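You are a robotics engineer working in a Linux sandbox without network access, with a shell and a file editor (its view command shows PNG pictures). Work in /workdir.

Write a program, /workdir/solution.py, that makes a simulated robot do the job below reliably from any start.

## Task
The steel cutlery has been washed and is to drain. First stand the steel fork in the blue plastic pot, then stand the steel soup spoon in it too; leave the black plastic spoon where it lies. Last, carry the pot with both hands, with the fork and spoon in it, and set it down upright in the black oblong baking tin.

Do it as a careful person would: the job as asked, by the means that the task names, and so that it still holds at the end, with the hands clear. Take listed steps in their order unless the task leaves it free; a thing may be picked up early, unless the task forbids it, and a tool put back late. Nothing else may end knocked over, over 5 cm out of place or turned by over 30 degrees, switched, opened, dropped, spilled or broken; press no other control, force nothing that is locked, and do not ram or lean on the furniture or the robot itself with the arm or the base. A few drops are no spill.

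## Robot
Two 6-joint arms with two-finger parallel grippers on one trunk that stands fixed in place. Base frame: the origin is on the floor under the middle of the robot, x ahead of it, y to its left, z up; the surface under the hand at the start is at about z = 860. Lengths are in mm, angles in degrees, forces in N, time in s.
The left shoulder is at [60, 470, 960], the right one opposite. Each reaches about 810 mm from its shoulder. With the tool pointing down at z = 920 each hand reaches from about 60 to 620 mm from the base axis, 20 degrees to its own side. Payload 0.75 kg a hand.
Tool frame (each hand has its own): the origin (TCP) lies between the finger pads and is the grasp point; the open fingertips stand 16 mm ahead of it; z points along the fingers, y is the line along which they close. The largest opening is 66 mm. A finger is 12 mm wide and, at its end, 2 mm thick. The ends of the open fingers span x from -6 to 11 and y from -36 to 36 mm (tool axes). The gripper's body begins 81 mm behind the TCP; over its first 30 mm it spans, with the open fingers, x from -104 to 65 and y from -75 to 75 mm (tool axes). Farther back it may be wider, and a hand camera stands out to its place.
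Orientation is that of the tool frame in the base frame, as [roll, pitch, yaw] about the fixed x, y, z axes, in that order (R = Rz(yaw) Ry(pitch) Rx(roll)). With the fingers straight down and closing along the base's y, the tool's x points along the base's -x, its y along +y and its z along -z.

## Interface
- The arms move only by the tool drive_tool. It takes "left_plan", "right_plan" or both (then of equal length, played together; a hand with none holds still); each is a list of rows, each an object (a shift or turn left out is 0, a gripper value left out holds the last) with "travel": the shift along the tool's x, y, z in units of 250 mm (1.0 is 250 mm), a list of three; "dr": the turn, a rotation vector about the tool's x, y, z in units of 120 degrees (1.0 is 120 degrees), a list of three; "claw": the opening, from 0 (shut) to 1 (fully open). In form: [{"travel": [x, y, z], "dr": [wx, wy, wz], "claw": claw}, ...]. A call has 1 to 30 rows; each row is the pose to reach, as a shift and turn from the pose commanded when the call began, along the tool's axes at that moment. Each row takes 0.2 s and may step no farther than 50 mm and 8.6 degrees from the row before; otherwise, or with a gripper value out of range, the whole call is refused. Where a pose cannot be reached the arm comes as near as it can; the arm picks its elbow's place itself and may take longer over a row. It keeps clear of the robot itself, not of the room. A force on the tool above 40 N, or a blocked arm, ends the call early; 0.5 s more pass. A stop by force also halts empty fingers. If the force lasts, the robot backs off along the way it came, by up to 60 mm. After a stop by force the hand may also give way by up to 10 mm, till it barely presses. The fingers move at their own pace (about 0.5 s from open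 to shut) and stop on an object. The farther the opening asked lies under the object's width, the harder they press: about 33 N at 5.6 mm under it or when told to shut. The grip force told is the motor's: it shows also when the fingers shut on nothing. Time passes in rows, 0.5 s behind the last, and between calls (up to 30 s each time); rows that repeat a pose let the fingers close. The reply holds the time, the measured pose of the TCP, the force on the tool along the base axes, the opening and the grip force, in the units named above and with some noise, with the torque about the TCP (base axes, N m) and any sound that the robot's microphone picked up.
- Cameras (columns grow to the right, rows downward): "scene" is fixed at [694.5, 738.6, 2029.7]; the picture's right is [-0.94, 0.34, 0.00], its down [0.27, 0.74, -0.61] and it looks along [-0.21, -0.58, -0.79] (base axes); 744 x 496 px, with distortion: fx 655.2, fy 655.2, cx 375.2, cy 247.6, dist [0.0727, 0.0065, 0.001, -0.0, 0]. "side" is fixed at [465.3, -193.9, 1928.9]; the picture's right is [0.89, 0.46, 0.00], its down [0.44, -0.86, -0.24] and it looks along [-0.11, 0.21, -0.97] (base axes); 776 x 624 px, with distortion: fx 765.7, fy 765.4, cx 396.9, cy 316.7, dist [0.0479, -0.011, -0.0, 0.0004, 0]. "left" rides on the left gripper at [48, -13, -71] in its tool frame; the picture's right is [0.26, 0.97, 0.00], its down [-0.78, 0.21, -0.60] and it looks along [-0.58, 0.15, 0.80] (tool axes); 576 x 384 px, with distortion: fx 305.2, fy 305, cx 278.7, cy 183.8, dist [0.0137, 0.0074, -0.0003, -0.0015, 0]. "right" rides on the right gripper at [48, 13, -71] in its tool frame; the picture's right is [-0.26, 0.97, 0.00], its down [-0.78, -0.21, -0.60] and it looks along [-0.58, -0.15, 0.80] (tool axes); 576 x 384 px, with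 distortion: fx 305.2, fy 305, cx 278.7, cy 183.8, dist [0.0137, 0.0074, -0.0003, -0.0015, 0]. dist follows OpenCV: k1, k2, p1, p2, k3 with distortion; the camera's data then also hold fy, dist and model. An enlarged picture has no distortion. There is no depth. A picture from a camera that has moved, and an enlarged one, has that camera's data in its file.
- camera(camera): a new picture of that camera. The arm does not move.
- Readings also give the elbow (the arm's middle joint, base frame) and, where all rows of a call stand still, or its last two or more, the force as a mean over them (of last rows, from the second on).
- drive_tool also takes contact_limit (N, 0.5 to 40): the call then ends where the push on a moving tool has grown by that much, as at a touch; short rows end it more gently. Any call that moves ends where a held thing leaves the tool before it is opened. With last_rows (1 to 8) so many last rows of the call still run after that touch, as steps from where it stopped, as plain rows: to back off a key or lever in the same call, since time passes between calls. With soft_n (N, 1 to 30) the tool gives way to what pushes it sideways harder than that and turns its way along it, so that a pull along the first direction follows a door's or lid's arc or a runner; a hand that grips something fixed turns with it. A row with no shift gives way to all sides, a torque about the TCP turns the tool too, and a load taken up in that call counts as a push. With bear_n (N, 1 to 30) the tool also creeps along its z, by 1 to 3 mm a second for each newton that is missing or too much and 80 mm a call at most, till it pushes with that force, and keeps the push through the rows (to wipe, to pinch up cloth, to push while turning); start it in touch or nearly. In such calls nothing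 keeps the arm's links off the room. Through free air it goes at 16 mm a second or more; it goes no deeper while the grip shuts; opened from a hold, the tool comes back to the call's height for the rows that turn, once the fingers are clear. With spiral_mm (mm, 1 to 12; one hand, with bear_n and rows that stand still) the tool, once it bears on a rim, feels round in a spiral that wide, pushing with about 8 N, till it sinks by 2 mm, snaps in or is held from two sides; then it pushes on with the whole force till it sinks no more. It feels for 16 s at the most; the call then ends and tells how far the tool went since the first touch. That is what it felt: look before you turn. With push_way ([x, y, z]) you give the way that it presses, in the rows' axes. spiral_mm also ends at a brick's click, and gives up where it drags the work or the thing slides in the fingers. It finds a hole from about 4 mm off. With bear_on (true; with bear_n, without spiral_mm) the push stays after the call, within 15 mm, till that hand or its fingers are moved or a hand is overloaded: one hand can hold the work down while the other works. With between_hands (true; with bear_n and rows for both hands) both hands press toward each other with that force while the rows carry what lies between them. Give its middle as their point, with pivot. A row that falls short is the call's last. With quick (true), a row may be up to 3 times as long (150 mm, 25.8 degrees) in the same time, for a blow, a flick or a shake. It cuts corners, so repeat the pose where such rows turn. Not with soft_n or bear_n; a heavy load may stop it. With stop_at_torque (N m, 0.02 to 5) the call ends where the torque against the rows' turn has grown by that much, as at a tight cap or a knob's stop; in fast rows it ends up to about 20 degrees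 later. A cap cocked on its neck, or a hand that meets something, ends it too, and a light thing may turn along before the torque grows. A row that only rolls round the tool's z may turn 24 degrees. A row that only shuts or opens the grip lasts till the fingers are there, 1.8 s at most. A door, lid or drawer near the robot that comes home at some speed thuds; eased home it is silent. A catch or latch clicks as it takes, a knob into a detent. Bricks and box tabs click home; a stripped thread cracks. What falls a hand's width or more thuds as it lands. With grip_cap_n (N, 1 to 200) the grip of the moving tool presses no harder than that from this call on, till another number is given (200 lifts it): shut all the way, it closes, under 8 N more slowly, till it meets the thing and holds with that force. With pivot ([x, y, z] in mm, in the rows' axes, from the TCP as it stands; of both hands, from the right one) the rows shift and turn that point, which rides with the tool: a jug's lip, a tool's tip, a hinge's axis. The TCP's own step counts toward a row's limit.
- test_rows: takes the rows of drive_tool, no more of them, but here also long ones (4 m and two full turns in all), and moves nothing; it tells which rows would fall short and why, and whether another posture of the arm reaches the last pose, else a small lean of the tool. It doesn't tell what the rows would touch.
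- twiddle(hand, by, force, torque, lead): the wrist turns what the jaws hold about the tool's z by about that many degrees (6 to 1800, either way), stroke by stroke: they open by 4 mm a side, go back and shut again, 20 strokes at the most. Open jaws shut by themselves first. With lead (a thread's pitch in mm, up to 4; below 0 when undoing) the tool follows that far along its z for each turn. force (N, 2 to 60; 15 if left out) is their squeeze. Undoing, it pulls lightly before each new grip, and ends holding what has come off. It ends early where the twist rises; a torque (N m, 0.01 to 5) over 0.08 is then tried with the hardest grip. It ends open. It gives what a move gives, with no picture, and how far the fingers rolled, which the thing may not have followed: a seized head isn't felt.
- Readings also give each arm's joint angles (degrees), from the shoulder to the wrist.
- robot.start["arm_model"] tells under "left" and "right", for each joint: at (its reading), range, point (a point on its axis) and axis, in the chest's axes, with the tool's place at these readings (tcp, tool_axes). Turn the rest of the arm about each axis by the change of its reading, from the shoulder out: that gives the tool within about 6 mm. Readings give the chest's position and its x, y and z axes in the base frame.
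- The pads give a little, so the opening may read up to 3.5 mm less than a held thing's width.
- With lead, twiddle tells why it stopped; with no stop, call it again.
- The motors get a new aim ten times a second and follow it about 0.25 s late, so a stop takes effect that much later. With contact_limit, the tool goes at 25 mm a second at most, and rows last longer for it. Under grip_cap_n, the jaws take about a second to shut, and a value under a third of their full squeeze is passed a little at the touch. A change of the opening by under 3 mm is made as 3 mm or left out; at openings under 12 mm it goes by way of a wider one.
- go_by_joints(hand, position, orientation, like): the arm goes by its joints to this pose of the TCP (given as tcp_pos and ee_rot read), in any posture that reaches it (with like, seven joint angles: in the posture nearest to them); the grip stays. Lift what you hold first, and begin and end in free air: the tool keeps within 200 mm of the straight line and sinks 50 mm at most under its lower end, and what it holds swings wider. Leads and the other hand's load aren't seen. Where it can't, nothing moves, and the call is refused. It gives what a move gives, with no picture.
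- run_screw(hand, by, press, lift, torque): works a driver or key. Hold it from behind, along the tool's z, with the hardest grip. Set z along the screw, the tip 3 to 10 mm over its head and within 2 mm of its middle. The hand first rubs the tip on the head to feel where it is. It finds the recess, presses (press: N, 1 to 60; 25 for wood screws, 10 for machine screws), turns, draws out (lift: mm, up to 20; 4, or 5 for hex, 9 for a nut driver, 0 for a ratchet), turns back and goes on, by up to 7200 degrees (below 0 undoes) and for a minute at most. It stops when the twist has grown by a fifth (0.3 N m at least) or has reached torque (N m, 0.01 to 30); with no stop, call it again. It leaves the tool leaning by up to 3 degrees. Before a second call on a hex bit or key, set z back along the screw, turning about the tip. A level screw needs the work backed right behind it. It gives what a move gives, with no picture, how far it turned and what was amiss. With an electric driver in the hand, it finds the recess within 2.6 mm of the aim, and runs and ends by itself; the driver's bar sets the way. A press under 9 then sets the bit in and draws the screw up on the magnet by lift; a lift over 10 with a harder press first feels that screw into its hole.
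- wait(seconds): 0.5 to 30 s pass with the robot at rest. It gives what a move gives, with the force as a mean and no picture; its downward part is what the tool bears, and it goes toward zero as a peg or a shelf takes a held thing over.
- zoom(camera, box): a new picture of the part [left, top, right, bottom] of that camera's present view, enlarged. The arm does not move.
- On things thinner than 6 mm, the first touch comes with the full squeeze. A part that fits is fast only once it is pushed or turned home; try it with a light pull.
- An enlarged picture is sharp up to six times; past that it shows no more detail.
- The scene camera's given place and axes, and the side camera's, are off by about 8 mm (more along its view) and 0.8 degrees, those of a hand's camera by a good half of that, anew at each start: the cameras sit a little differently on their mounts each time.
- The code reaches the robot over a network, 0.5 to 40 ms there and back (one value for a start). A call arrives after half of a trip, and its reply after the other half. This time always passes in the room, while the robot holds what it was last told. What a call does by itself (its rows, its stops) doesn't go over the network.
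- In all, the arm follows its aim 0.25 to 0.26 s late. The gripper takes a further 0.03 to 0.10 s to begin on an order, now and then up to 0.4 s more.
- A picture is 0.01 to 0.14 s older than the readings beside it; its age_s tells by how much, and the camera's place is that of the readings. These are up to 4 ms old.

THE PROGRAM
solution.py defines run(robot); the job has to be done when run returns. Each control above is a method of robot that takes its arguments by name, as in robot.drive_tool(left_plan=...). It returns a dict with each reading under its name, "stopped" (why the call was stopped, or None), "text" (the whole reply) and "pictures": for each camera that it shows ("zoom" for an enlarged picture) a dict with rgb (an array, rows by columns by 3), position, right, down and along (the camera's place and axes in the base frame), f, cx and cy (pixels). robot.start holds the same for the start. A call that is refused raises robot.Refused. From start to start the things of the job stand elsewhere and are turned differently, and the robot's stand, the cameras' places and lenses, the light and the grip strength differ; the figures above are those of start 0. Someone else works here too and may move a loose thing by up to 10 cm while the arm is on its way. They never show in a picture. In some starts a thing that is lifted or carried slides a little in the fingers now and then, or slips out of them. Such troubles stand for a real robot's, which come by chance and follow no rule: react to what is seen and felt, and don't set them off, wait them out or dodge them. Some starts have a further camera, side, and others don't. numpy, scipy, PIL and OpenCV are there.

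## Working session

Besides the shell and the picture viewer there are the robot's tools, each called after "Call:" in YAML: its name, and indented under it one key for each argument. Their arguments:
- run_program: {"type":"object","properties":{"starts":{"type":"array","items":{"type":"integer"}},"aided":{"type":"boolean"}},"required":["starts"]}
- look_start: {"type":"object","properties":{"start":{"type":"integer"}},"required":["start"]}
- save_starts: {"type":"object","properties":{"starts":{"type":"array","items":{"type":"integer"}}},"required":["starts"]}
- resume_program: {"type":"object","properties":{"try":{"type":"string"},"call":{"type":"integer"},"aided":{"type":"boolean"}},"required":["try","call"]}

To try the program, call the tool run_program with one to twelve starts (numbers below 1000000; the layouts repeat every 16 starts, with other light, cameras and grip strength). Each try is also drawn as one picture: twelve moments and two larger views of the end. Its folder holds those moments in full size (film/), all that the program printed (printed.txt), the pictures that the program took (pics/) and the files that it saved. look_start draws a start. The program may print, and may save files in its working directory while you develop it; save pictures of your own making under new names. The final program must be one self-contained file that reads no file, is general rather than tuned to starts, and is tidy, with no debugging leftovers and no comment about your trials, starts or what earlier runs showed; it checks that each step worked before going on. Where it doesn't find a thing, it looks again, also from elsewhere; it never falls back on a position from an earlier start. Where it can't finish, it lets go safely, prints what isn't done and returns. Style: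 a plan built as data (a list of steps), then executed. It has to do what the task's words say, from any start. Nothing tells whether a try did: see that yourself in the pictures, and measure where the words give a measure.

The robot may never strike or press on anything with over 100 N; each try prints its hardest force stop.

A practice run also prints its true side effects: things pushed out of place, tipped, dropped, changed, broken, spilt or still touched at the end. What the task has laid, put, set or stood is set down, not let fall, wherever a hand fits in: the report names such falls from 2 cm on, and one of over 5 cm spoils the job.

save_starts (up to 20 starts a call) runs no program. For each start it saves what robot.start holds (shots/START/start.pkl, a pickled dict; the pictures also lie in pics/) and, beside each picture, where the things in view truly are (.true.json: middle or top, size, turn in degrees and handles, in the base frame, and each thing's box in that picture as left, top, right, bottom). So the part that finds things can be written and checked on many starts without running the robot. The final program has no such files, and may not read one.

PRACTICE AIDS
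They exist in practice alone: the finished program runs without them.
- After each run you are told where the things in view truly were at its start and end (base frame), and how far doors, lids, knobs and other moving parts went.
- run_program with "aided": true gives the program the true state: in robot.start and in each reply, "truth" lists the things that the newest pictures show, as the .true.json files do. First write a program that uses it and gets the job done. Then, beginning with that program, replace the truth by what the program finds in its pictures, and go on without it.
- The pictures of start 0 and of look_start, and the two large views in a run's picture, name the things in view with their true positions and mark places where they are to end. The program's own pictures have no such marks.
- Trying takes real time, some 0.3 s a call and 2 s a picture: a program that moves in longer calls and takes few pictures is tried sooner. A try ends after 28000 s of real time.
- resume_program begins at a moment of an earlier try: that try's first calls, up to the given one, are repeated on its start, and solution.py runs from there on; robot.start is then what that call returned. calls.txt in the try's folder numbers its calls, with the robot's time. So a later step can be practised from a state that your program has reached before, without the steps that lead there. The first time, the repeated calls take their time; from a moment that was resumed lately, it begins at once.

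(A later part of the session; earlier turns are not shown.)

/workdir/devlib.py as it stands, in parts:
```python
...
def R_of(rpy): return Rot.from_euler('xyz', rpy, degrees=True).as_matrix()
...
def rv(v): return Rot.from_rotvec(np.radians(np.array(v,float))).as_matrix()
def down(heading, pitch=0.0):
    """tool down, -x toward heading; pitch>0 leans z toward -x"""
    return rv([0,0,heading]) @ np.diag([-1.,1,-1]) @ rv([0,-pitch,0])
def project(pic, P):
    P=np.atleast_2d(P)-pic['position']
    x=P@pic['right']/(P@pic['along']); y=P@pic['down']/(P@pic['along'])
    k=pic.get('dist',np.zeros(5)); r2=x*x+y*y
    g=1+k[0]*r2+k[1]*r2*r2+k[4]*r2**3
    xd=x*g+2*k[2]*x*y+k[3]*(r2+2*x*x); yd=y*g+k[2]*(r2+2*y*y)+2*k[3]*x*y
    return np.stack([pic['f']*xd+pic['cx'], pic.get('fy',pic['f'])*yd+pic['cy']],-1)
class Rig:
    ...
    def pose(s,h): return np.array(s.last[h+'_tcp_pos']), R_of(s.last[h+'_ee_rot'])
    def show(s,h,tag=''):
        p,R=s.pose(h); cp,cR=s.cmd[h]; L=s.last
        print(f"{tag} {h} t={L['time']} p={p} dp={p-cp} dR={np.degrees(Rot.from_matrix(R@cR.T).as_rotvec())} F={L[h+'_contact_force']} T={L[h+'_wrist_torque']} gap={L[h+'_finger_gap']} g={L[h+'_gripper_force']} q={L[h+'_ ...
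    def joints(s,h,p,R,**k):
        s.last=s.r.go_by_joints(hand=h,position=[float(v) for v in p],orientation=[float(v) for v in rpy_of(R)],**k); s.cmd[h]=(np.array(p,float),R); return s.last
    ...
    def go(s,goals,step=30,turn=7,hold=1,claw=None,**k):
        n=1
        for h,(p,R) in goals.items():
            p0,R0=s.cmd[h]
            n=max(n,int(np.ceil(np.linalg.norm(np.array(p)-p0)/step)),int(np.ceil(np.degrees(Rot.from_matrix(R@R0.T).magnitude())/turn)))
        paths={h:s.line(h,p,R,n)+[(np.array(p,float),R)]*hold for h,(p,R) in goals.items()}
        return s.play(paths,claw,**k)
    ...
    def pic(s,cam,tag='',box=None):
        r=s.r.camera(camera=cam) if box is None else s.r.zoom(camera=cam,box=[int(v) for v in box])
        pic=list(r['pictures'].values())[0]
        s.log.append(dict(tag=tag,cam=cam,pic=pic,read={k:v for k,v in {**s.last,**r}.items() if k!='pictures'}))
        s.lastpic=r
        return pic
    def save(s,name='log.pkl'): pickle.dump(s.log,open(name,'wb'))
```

View /workdir/tmp/a.png

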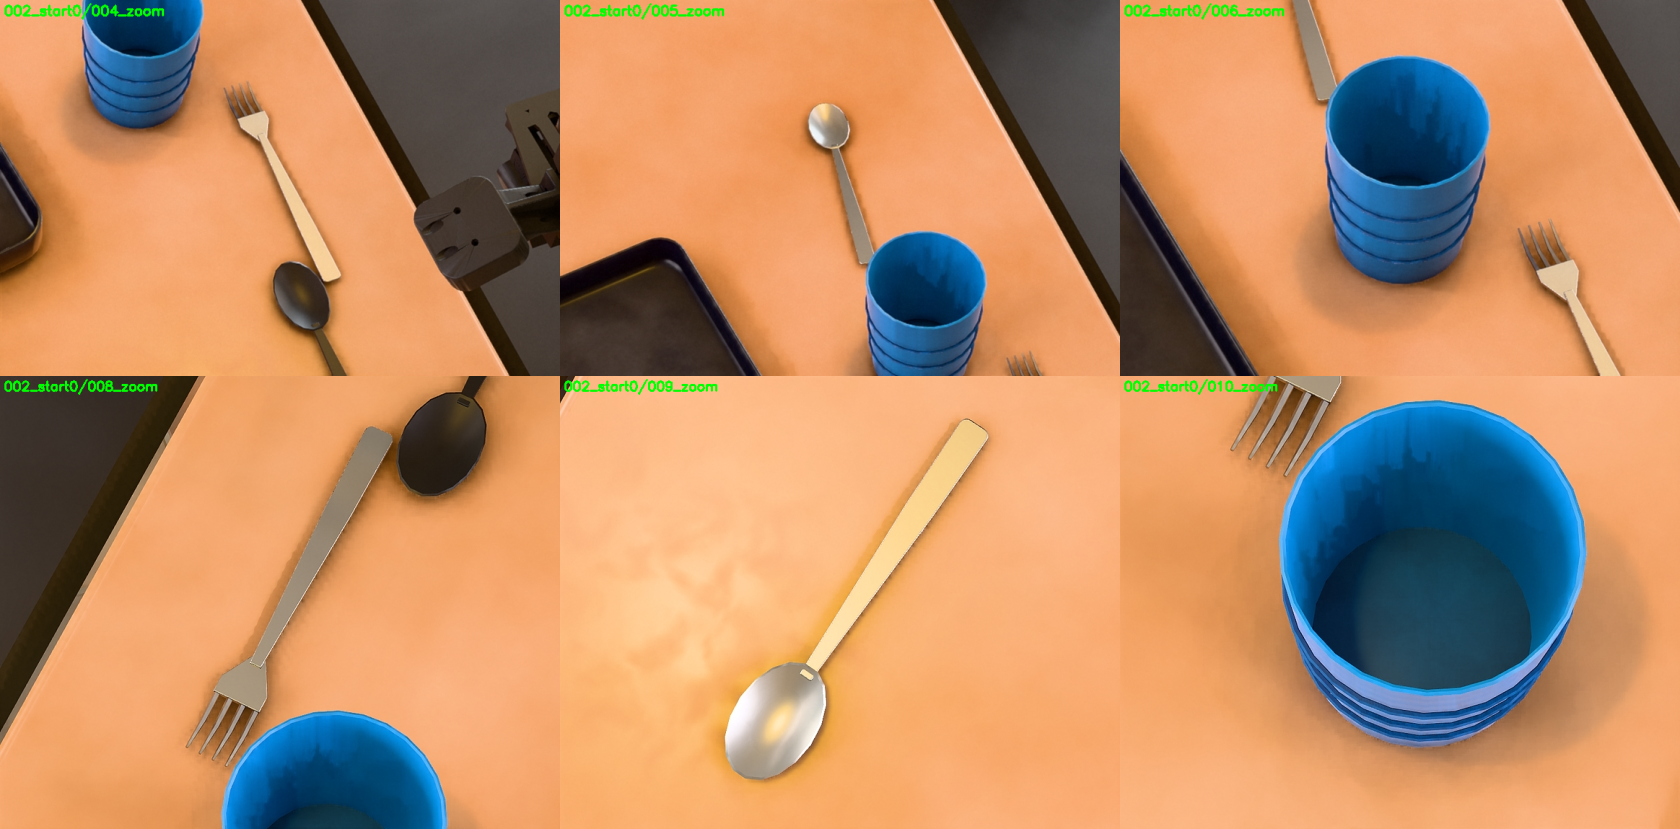

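View /workdir/tmp/b.png

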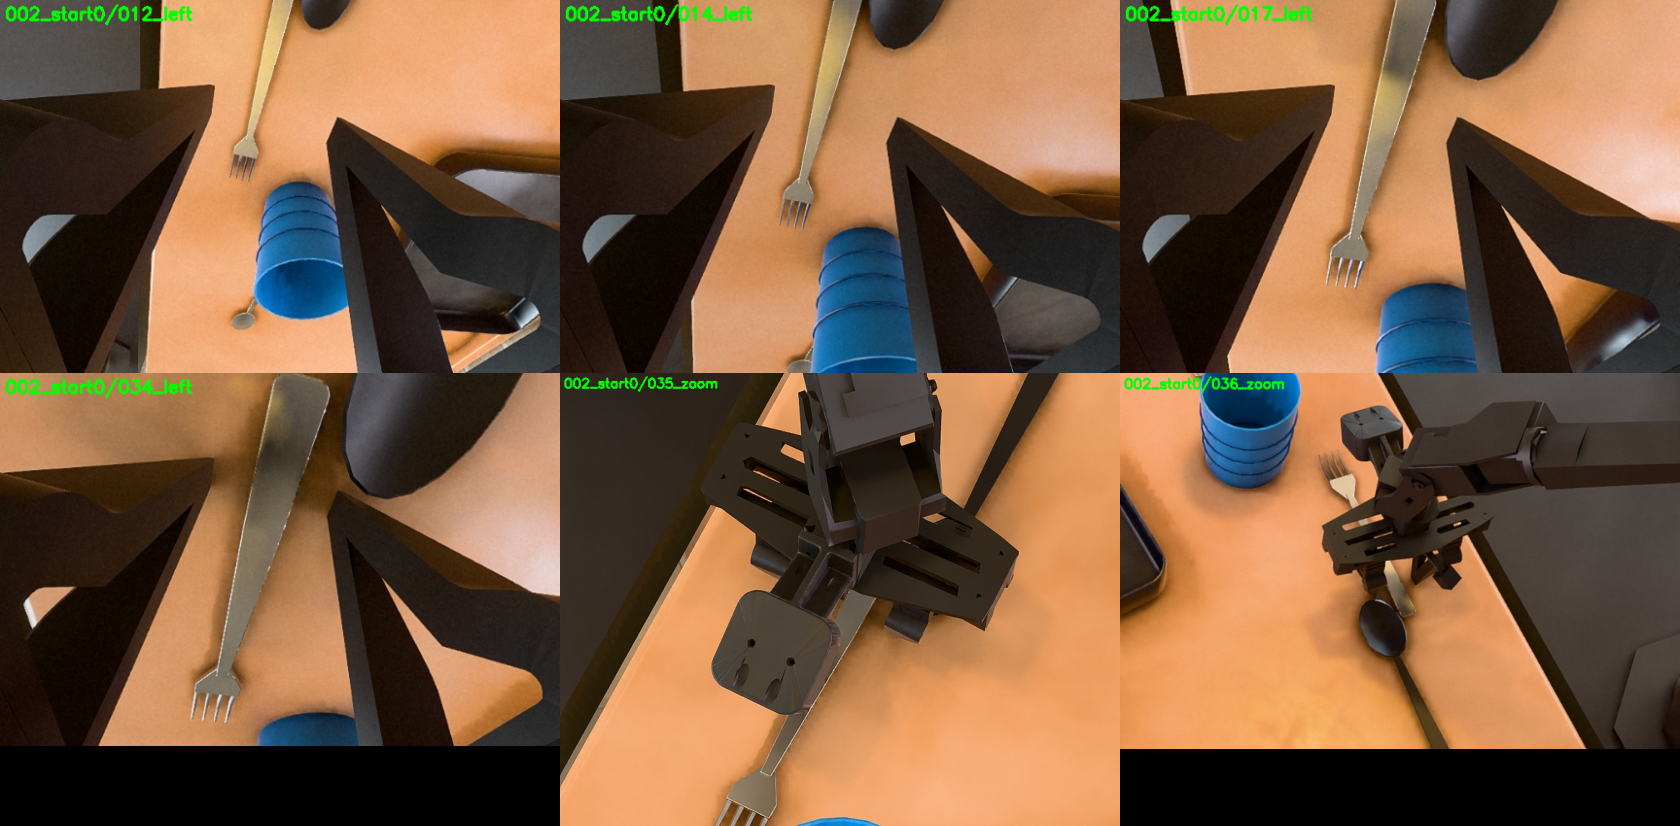

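```bash
cd /workdir; cat > tmp/rect1.py <<'E'
import sys; sys.path.insert(0,'.')
from devlib import *
import cv2
L=pickle.load(open('runs/002_start0/log.pkl','rb'))
def rect(pic,c,yaw,z,W,H,s):
    u=np.array([np.cos(np.radians(yaw)),np.sin(np.radians(yaw)),0]); v=np.array([-u[1],u[0],0])
    X,Y=np.meshgrid((np.arange(W*s)-W*s/2)/s,-(np.arange(H*s)-H*s/2)/s)
    P=np.array([c[0],c[1],z])+X[...,None]*u+Y[...,None]*v
    uv=project(pic,P.reshape(-1,3)).reshape(*X.shape,2).astype(np.float32)
    im=cv2.remap(pic['rgb'],uv[...,0],uv[...,1],cv2.INTER_CUBIC)
    for x in range(-W//2//10*10,W//2,10):
        for y in range(-H//2//10*10,H//2,10):
            cv2.circle(im,(int(x*s+W*s/2),int(-y*s+H*s/2)),1,(0,0,255) if x and y else (255,0,0),-1)
    return im
for i,l in enumerate(L): print(i,l['tag'],l['cam'])
a=rect(L[5]['pic'],[294,180],-90,865,260,70,6); b=rect(L[6]['pic'],[368,-143],-97,865,260,70,6)
cv2.imwrite('tmp/a.png',np.vstack([a,b])[...,::-1])
E
python3 tmp/rect1.py | tr '\n' ';'
```

```text
0 wide scene;1 fork scene;2 soup spoon scene;3 cutlery pot scene;4 wide side;5 fork side;6 soup spoon side;7 cutlery pot side;8 h200 left;9 h120 left;10 h60 left;11 down left;12 down side;13 down scene;14 shut left;15 lift left;16 lift2 left;
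```

View /workdir/tmp/a.png

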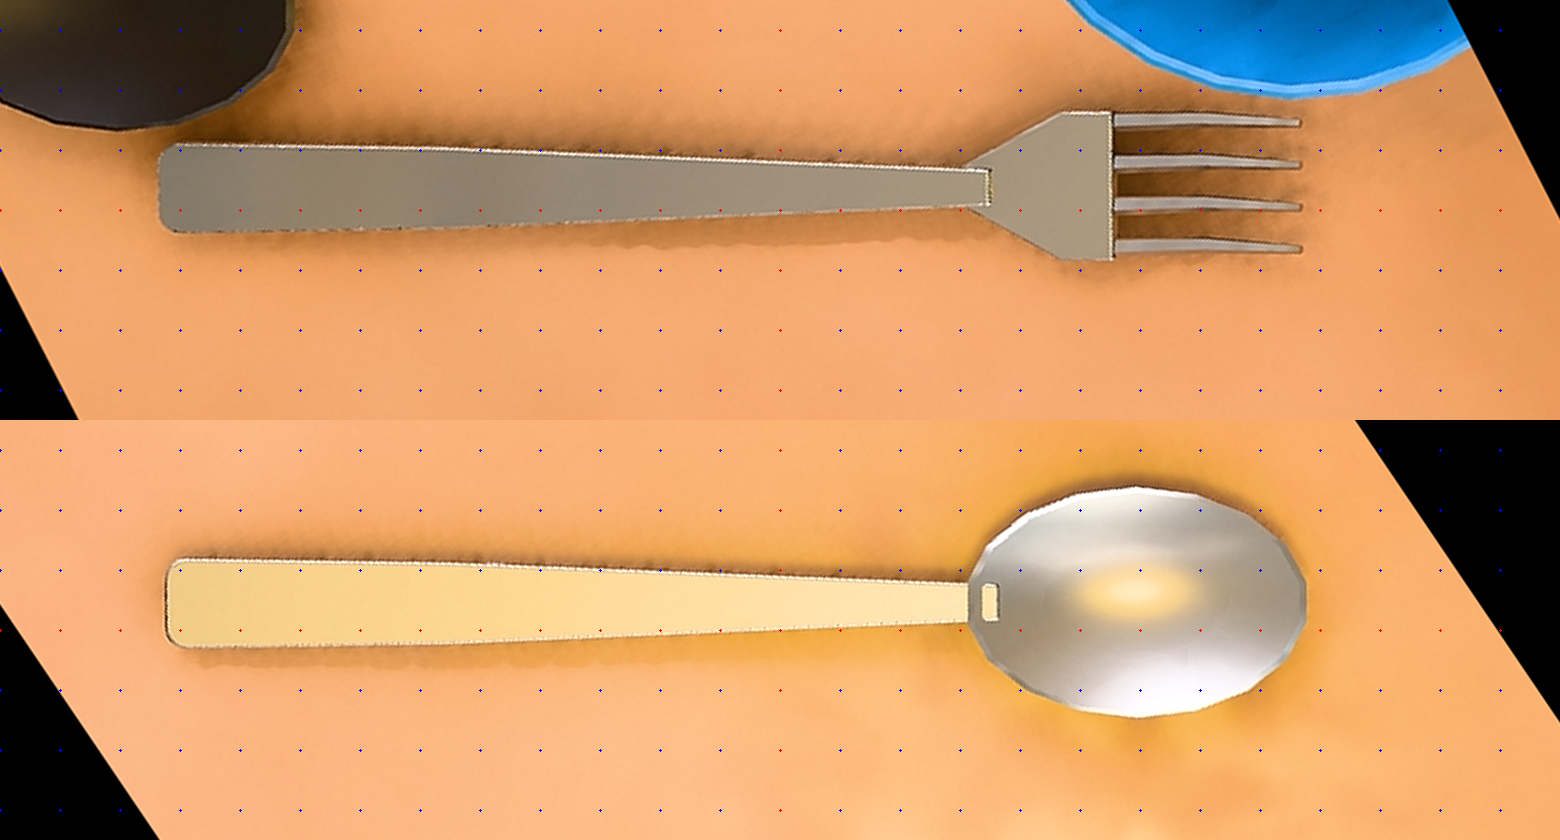

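```bash
cd /workdir; cat > exp2.py <<'E'
def frame(x,z):
    z=np.array(z,float); z/=np.linalg.norm(z); x=np.array(x,float); x-=z*(x@z); x/=np.linalg.norm(x); return np.stack([x,np.cross(z,x),z],1)
def run(robot):
    g=Rig(robot)
    g.joints('left',[250,430,1130],down(0))
    side=robot.start['pictures']['side']; C=side['position']
    P=np.array([520,-300,1100.]); 
    v=P-np.array([70,0,0])-C; v/=np.linalg.norm(v)
    z=np.array([1,0,0.]); z-=v*(z@v)
    w=np.cross(v,z)
    for tag,x,claw in (('xaway',v,1),('xside',w,1),('xside2',-w,0),('xaway0',v,0)):
        R=frame(x,z)
        g.joints('right',P,R); g.go({'right':(P,R)},claw=claw,hold=3); g.show('right',tag)
        c=project(side,P-R[:,2]*80)[0]
        g.pic('side',tag,[c[0]-130,c[1]-130,c[0]+130,c[1]+130])
        g.pic('right',tag)
    g.save()
E
cat devlib.py exp2.py > solution.py
```

```text
(no output)
```

Call:
run_program:
  starts: [0]
  aided: true

```text
start 0: the program crashed; ended at 6 s after 4 calls; force stops 0; side effects: none; picture: runs/003_start0/film.png
truly, at the start (base frame, mm): fork middle [294.0, 180.0, 863.0], turned -90.0 degrees; cutlery pot middle [372.0, 57.0, 918.0], turned -92.0 degrees; soup spoon middle [368.0, -143.0, 863.0], turned -97.0 degrees; pie tin middle [631.0, 47.0, 877.0], turned 99.0 degrees; salad spoon middle [324.0, 350.0, 863.0], turned -90.0 degrees
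truly, at the end (base frame, mm): fork middle [294.0, 180.0, 863.0], turned -90.0 degrees; cutlery pot middle [372.0, 57.0, 918.0], turned -92.0 degrees; soup spoon middle [368.0, -143.0, 863.0], turned -97.0 degrees; pie tin middle [631.0, 47.0, 877.0], turned 99.0 degrees; salad spoon middle [324.0, 350.0, 863.0], turned -90.0 degrees; mug middle [377.0, 657.0, 905.0], turned -100.0 degrees; drinking bottle cap middle [600.0, 510.0, 1077.0], turned -90.0 degrees; drinking bottle middle [600.0, 510.0, 977.0], turned -90.0 degrees; wooden window wedge middle [890.0, -375.0, 1025.0], turned -90.0 degrees; cutlery drawer middle [403.0, 447.0, 708.0], slid to 0.0 (shut 0.0, open 351.0)
truly, parts that move: cutlery drawer slides from 0 (shut) to 351 (open) mm: 0 at the start, 0 to 0 on the way, 0 at the end
xaway right t=6.2 p=[ 523.5 -297.2 1083.6] dp=[  3.5   2.8 -16.4] dR=[-0.9  1.7  0.1] F=[11.5, 9.1, -4.3] T=[0.03, -0.08, -0.15] gap=66.0 g=0.1 q=[33.3, 1.2, 0.0, 122.3, -127.4, 43.8, 130.3] stop=None
Traceback (most recent call last):
  File "solution.py", line 70, in run
    g.pic('side',tag,[c[0]-130,c[1]-130,c[0]+130,c[1]+130])
    ~~~~~^^^^^^^^^^^^^^^^^^^^^^^^^^^^^^^^^^^^^^^^^^^^^^^^^^
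  File "solution.py", line 50, in pic
    r=s.r.camera(camera=cam) if box is None else s.r.zoom(camera=cam,box=[int(v) for v in box])
                                                 ~~~~~~~~^^^^^^^^^^^^^^^^^^^^^^^^^^^^^^^^^^^^^^
Refused: 718 is not a number from 0 to 624
```

```bash
cd /workdir; python3 - <<'E'
s=open('devlib.py').read()
s=s.replace("        r=s.r.camera(camera=cam) if","        if box is not None:\n            H,W=s.r.start['pictures'][cam]['rgb'].shape[:2]; box=np.clip(box,0,[W,H,W,H])\n        r=s.r.camera(camera=cam) if")
open('devlib.py','w').write(s)
s=open('exp2.py').read().replace('[520,-300,1100.]','[500,-60,1130.]')
open('exp2.py','w').write(s)
E
cat devlib.py exp2.py > solution.py
```

```text
(no output)
```

Call:
run_program:
  starts: [0]
  aided: true

```text
start 0: the program ran to its end; ended at 19 s after 17 calls; force stops 0; side effects: none; picture: runs/004_start0/film.png
truly, at the start (base frame, mm): fork middle [294.0, 180.0, 863.0], turned -90.0 degrees; cutlery pot middle [372.0, 57.0, 918.0], turned -92.0 degrees; soup spoon middle [368.0, -143.0, 863.0], turned -97.0 degrees; pie tin middle [631.0, 47.0, 877.0], turned 99.0 degrees; salad spoon middle [324.0, 350.0, 863.0], turned -90.0 degrees
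truly, at the end (base frame, mm): fork middle [294.0, 180.0, 863.0], turned -90.0 degrees; cutlery pot middle [372.0, 57.0, 918.0], turned -92.0 degrees; soup spoon middle [368.0, -143.0, 863.0], turned -97.0 degrees; pie tin middle [631.0, 47.0, 877.0], turned 99.0 degrees; salad spoon middle [324.0, 350.0, 863.0], turned -90.0 degrees; mug middle [377.0, 657.0, 905.0], turned -100.0 degrees; drinking bottle cap middle [600.0, 510.0, 1077.0], turned -90.0 degrees; drinking bottle middle [600.0, 510.0, 977.0], turned -90.0 degrees; cutlery drawer middle [403.0, 447.0, 708.0], slid to 0.0 (shut 0.0, open 351.0)
truly, parts that move: cutlery drawer slides from 0 (shut) to 351 (open) mm: 0 at the start, 0 to 0 on the way, 0 at the end
xaway right t=5.6 p=[ 502.5  -53.1 1101.1] dp=[  2.5   6.9 -28.9] dR=[-2.2  2.  -0.1] F=[9.6, 20.5, -1.5] T=[0.02, 0.05, -0.34] gap=66.0 g=0.0 q=[59.7, 28.0, 0.0, 77.6, -94.0, 59.4, 112.7] stop=None
xside right t=8.9 p=[ 502.7  -53.8 1101.1] dp=[  2.7   6.2 -28.9] dR=[-2.3  1.9 -0. ] F=[7.9, 13.7, -2.1] T=[0.03, 0.07, 0.02] gap=66.0 g=0.0 q=[59.6, 27.8, 0.0, 77.9, -94.2, 59.3, 22.8] stop=None
xside2 right t=13.7 p=[ 502.5  -54.3 1102.1] dp=[  2.5   5.7 -27.9] dR=[-1.8  1.7 -0. ] F=[4.9, 7.7, -5.0] T=[0.05, 0.07, 0.01] gap=0.0 g=25.7 q=[59.6, 27.7, 0.0, 78.0, -94.5, 59.3, -156.5] stop=None
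xaway0 right t=19.2 p=[ 502.4  -54.9 1103.8] dp=[  2.4   5.1 -26.2] dR=[-2.3  1.6 -0. ] F=[5.8, 12.8, -2.9] T=[0.0, 0.05, -0.11] gap=0.0 g=25.2 q=[59.6, 27.5, 0.0, 78.1, -94.5, 59.4, 112.8] stop=None
```

```bash
cd /workdir; cat > tmp/rect2.py <<'E'
import sys; sys.path.insert(0,'.')
from devlib import *
import cv2
L=pickle.load(open('runs/004_start0/log.pkl','rb'))
def rect(pic,c,u,v,s=3):
    X,Y=np.meshgrid(np.arange(-230*s,40*s)/s,np.arange(-125*s,125*s)/s)
    P=c+X[...,None]*u+Y[...,None]*v
    uv=project(pic,P.reshape(-1,3)).reshape(*X.shape,2).astype(np.float32)
    im=cv2.remap(pic['rgb'],uv[...,0],uv[...,1],cv2.INTER_CUBIC)
    im=(255*(im/255.)**0.6).astype(np.uint8)
    for x in range(-230,40,10):
        for y in range(-120,125,10):
            cv2.circle(im,(int((x+230)*s),int((y+125)*s)),2 if x%50==0 and y%50==0 else 1,(0,255,255) if x and y else (255,0,0),-1)
    return im
o=[]
for l in L:
    if l['cam']!='side': continue
    p=np.array(l['read']['right_tcp_pos']); R=R_of(l['read']['right_ee_rot'])
    o.append(rect(l['pic'],p,R[:,2],R[:,1] if 'away' in l['tag'] else R[:,0]))
cv2.imwrite('tmp/a.png',np.vstack([np.hstack(o[:2]),np.hstack([o[3],o[2]])])[...,::-1])
E
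python3 tmp/rect2.py
```

```text
(no output)
```

View /workdir/tmp/a.png

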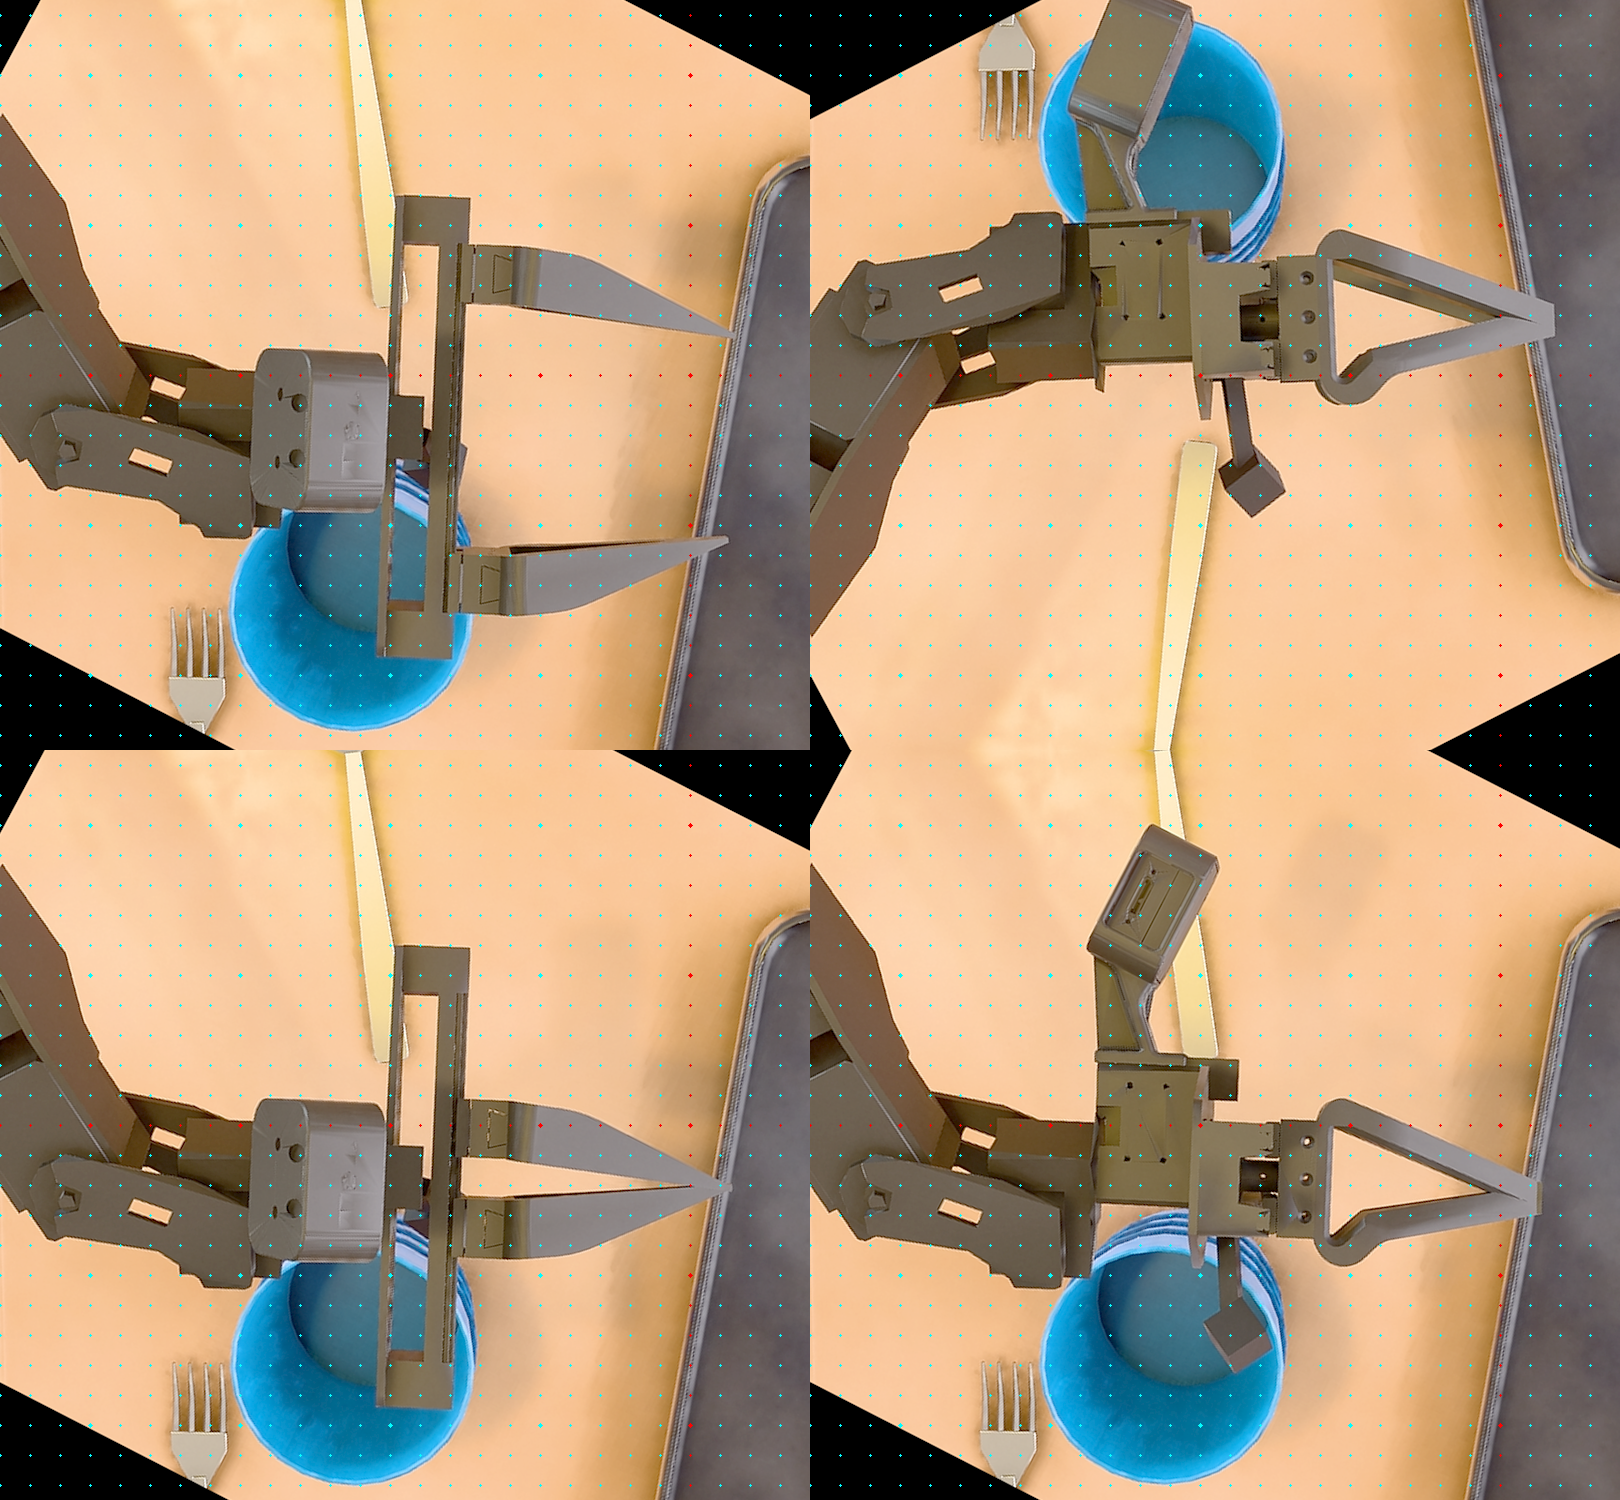

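```bash
cd /workdir; cat >> devlib.py <<'E'
SG={'left':-1,'right':1}; SH={'left':np.array([60,470,960.]),'right':np.array([60,-470,960.])}
L1,L2,L3,BEND=305.9,300.0,199.8,11.31
def fk(h,q):
    s=SG[h]; a,b=np.radians(q[1]+BEND),np.radians(q[1]+q[2])
    W=SH[h]+rv([0,0,s*q[0]])@np.array([L1*np.sin(a)+L2*np.sin(b),0,L1*np.cos(a)+L2*np.cos(b)])
    R=rv([0,0,s*q[0]])@rv([0,q[1]+q[2],0])@rv([0,0,s*q[3]])@rv([0,q[4],0])@rv([0,0,s*q[5]])
    return W+L3*R[:,2],R
def ik(h,p,R):
    s=SG[h]; w=np.array(p)-L3*R[:,2]-SH[h]; d=np.linalg.norm(w)
    if d>L1+L2: return None
    hd=np.degrees(np.arctan2(w[1],w[0])); el=np.degrees(np.arccos(w[2]/d))
    a=el-np.degrees(np.arccos((L1*L1+d*d-L2*L2)/(2*L1*d))); b=el+np.degrees(np.arccos((L2*L2+d*d-L1*L1)/(2*L2*d)))
    M=(rv([0,0,hd])@rv([0,b,0])).T@R
    q4,q5,q6=Rot.from_matrix(M).as_euler('ZYZ',degrees=True)
    return np.array([s*hd,a-BEND,b-a+BEND,s*q4,q5,s*q6])
def q_of(read,h): return np.delete(np.array(read[h+'_joint angles']),2)
def jac(h,q):
    p,R=fk(h,q); J=np.zeros((6,6))
    for i in range(6):
        d=np.zeros(6); d[i]=0.01; p2,R2=fk(h,q+d); J[:3,i]=(p2-p)/np.radians(0.01)/1000; J[3:,i]=Rot.from_matrix(R2@R.T).as_rotvec()/np.radians(0.01)
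    return J
def show2(g,tag=''):
    for h in ('left','right'):
        p,R=g.pose(h); cp,cR=g.cmd[h]; L=g.last; q=q_of(L,h); qc=ik(h,cp,cR)
        tau=jac(h,q).T@np.r_[L[h+'_contact_force'],L[h+'_wrist_torque']]
        print(f"{tag} {h[0]} p={p} dp={p-cp} F={L[h+'_contact_force']} gap={L[h+'_finger_gap']} g={L[h+'_gripper_force']} dq={np.round(q-qc,1) if qc is not None else None} tau={tau}")
def truth(g,n='cutlery pot'):
    g.pic('side','t')
    for t in g.lastpic['truth']:
        if t['name']==n: return t
E
cat > exp3.py <<'E'
def run(robot):
    g=Rig(robot)
    T={t['name']:t for t in robot.start['truth']}
    c=np.array(T['cutlery pot']['centre']); c[2]=950
    HD={'left':-75,'right':75}; Rs={h:down(HD[h],65) for h in HD}
    u={h:np.array([np.cos(np.radians(HD[h])),np.sin(np.radians(HD[h])),0]) for h in HD}
    def goal(c,off): return {h:(c-u[h]*(42+off),Rs[h]) for h in HD}
    def settle(goals,n=3):
        for i in range(n):
            G={}
            for h,(p,R) in goals.items():
                mp,mR=g.pose(h); cp,cR=g.cmd[h]; G[h]=(cp+(p-mp),R@mR.T@cR)
            g.go(G); show2(g,'settle')
    for h,(p,R) in goal(c+[0,0,130],70).items(): g.joints(h,p,R)
    show2(g,'high')
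    g.go(goal(c+[0,0,20],70)); show2(g,'low')
    settle(goal(c,70))
    for h in HD: g.pic(h,'stand')
    for k in range(3):
        g.go({h:(g.cmd[h][0]+u[h]*20,g.cmd[h][1]) for h in HD},step=8); show2(g,'in')
    settle(goal(c,8),2)
    for h in HD: g.pic(h,'near')
    print(truth(g))
    for k in range(6):
        g.go({h:(g.cmd[h][0]+np.array([0,SG[h]*5,0]),g.cmd[h][1]) for h in HD},step=3); show2(g,f'sq{k}')
    print(truth(g))
    for h in HD: g.pic(h,'sq')
    cc=project(robot.start['pictures']['scene'],c)[0]
    g.pic('scene','sq',[cc[0]-120,cc[1]-90,cc[0]+120,cc[1]+90])
    for k in range(5):
        g.go({h:(g.cmd[h][0]+np.array([0,0,15]),g.cmd[h][1]) for h in HD},step=5); show2(g,f'up{k}'); print(truth(g))
    for k in range(5):
        g.go({h:(g.cmd[h][0]+np.array([42,-5,0]),g.cmd[h][1]) for h in HD},step=8); show2(g,f'fw{k}'); print(truth(g))
    g.save()
E
cat devlib.py exp3.py > solution.py
```

```text
(no output)
```

Call:
run_program:
  starts: [0]
  aided: true

```text
start 0: the program ran to its end; ended at 39 s after 46 calls; force stops 1, the hardest at 40 N; side effects: cutlery pot is still touched; picture: runs/005_start0/film.png
truly, at the start (base frame, mm): fork middle [294.0, 180.0, 863.0], turned -90.0 degrees; cutlery pot middle [372.0, 57.0, 918.0], turned -92.0 degrees; soup spoon middle [368.0, -143.0, 863.0], turned -97.0 degrees; pie tin middle [631.0, 47.0, 877.0], turned 99.0 degrees; salad spoon middle [324.0, 350.0, 863.0], turned -90.0 degrees
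truly, at the end (base frame, mm): fork middle [294.0, 180.0, 863.0], turned -90.0 degrees; cutlery pot middle [607.0, 39.0, 995.0], turned -91.0 degrees; soup spoon middle [368.0, -143.0, 863.0], turned -97.0 degrees; pie tin middle [631.0, 47.0, 877.0], turned 99.0 degrees; frying pan middle [966.0, -90.0, 1008.0], turned 86.0 degrees; salad spoon middle [324.0, 350.0, 863.0], turned -90.0 degrees; side plate middle [947.0, 310.0, 1102.0], turned -90.0 degrees; drinking bottle middle [600.0, 510.0, 977.0], turned -90.0 degrees; drinking bottle cap middle [600.0, 510.0, 1077.0], turned -90.0 degrees
truly, parts that move: cutlery drawer slides from 0 (shut) to 351 (open) mm: 0 at the start, 0 to 0 on the way, 0 at the end
 1.1 -0.6  0.2  0.6] tau=[-2.2  7.6  7.1 -0.8 -0.6  0.2]
{'name': 'cutlery pot', 'centre': [394.0, 66.0, 973.0], 'size': [96.0, 91.0, 115.0], 'yaw': -89.0, 'tilt': 23, 'foot_top_z': [897.0, 1049.0]}
fw0 l p=[ 421.3   98.5 1020. ] dp=[ 5.1 10.7  1.4] F=[-12.3, 15.1, -0.3] gap=66.0 g=0.2 dq=[-1.1 -0.9  0.9  0.1 -0.5 -0.4] tau=[-1.5 -1.   4.3 -0.9  0.3  0.1]
fw0 r p=[ 427.4    8.8 1020.8] dp=[ 3.8 -7.8  0.7] F=[-15.2, -21.7, -0.5] gap=66.0 g=0.4 dq=[-0.8 -0.6  0.7 -0.5  0.2  0.4] tau=[-1.  -1.3  5.5 -0.8  1.3  0.1]
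{'name': 'cutlery pot', 'centre': [436.0, 57.0, 997.0], 'size': [96.0, 91.0, 115.0], 'yaw': -90.0, 'tilt': 4, 'foot_top_z': [936.0, 1058.0]}
fw1 l p=[ 463.    92.9 1019.3] dp=[ 4.8 10.1  0.7] F=[-13.6, 14.2, -0.2] gap=66.0 g=0.0 dq=[-1.1 -0.7  0.9  0.4 -0.4 -0.6] tau=[-1.2 -1.1  4.1 -0.9  0.8  0.2]
fw1 r p=[ 468.6    3.  1020.1] dp=[ 3.  -8.6  0. ] F=[-17.3, -19.9, -1.6] gap=66.0 g=0.3 dq=[-0.9 -0.6  0.9  0.   0.3 -0.1] tau=[-0.3 -0.6  5.5 -0.9  2.   0.1]
{'name': 'cutlery pot', 'centre': [478.0, 52.0, 996.0], 'size': [96.0, 91.0, 115.0], 'yaw': -90.0, 'tilt': 4, 'foot_top_z': [935.0, 1057.0]}
fw2 l p=[ 505.6   88.3 1021.4] dp=[ 5.4 10.5  2.8] F=[-14.2, 13.9, -1.1] gap=66.0 g=0.5 dq=[-1.2 -0.7  0.7  0.1 -0.1 -0.2] tau=[-1.4 -0.7  4.1 -1.   1.1  0.1]
fw2 r p=[ 510.7   -1.5 1019.9] dp=[ 3.1 -8.1 -0.2] F=[-19.7, -19.5, -2.5] gap=66.0 g=0.1 dq=[-0.8 -0.5  0.8 -0.1  0.3  0.1] tau=[ 0.1 -0.1  5.7 -1.1  2.6  0.1]
{'name': 'cutlery pot', 'centre': [520.0, 48.0, 997.0], 'size': [96.0, 91.0, 115.0], 'yaw': -90.0, 'tilt': 6, 'foot_top_z': [934.0, 1060.0]}
fw3 l p=[ 547.9   83.5 1023.6] dp=[ 5.7 10.7  5. ] F=[-16.3, 13.8, -0.7] gap=66.0 g=0.4 dq=[-1.  -0.9  0.6  0.  -0.4 -0.1] tau=[-1.  -1.1  3.7 -0.9  1.7  0.1]
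fw3 r p=[ 553.1   -5.8 1016.7] dp=[ 3.5 -7.4 -3.4] F=[-23.5, -20.8, -4.1] gap=66.0 g=0.1 dq=[-0.8 -0.   0.5 -0.1  0.4  0. ] tau=[ 0.4  0.9  6.2 -1.2  3.7  0.1]
{'name': 'cutlery pot', 'centre': [563.0, 44.0, 996.0], 'size': [96.0, 91.0, 115.0], 'yaw': -90.0, 'tilt': 11, 'foot_top_z': [929.0, 1063.0]}
fw4 l p=[ 591.9   79.1 1020.1] dp=[ 7.7 11.3  1.5] F=[-19.2, 14.8, -1.6] gap=66.0 g=0.1 dq=[-1.2 -0.3  0.2  0.  -0.1 -0.2] tau=[-1.  -0.6  3.9 -1.   2.4  0.1]
fw4 r p=[ 595.8  -10.7 1018.9] dp=[ 4.2 -7.3 -1.2] F=[-28.8, -21.3, -4.0] gap=66.0 g=0.2 dq=[-0.8  0.2 -0.3 -0.3  0.8  0.4] tau=[ 1.5  0.6  5.2 -0.8  4.8  0.1]
{'name': 'cutlery pot', 'centre': [607.0, 39.0, 995.0], 'size': [96.0, 91.0, 115.0], 'yaw': -91.0, 'tilt': 6, 'foot_top_z': [932.0, 1059.0]}
```

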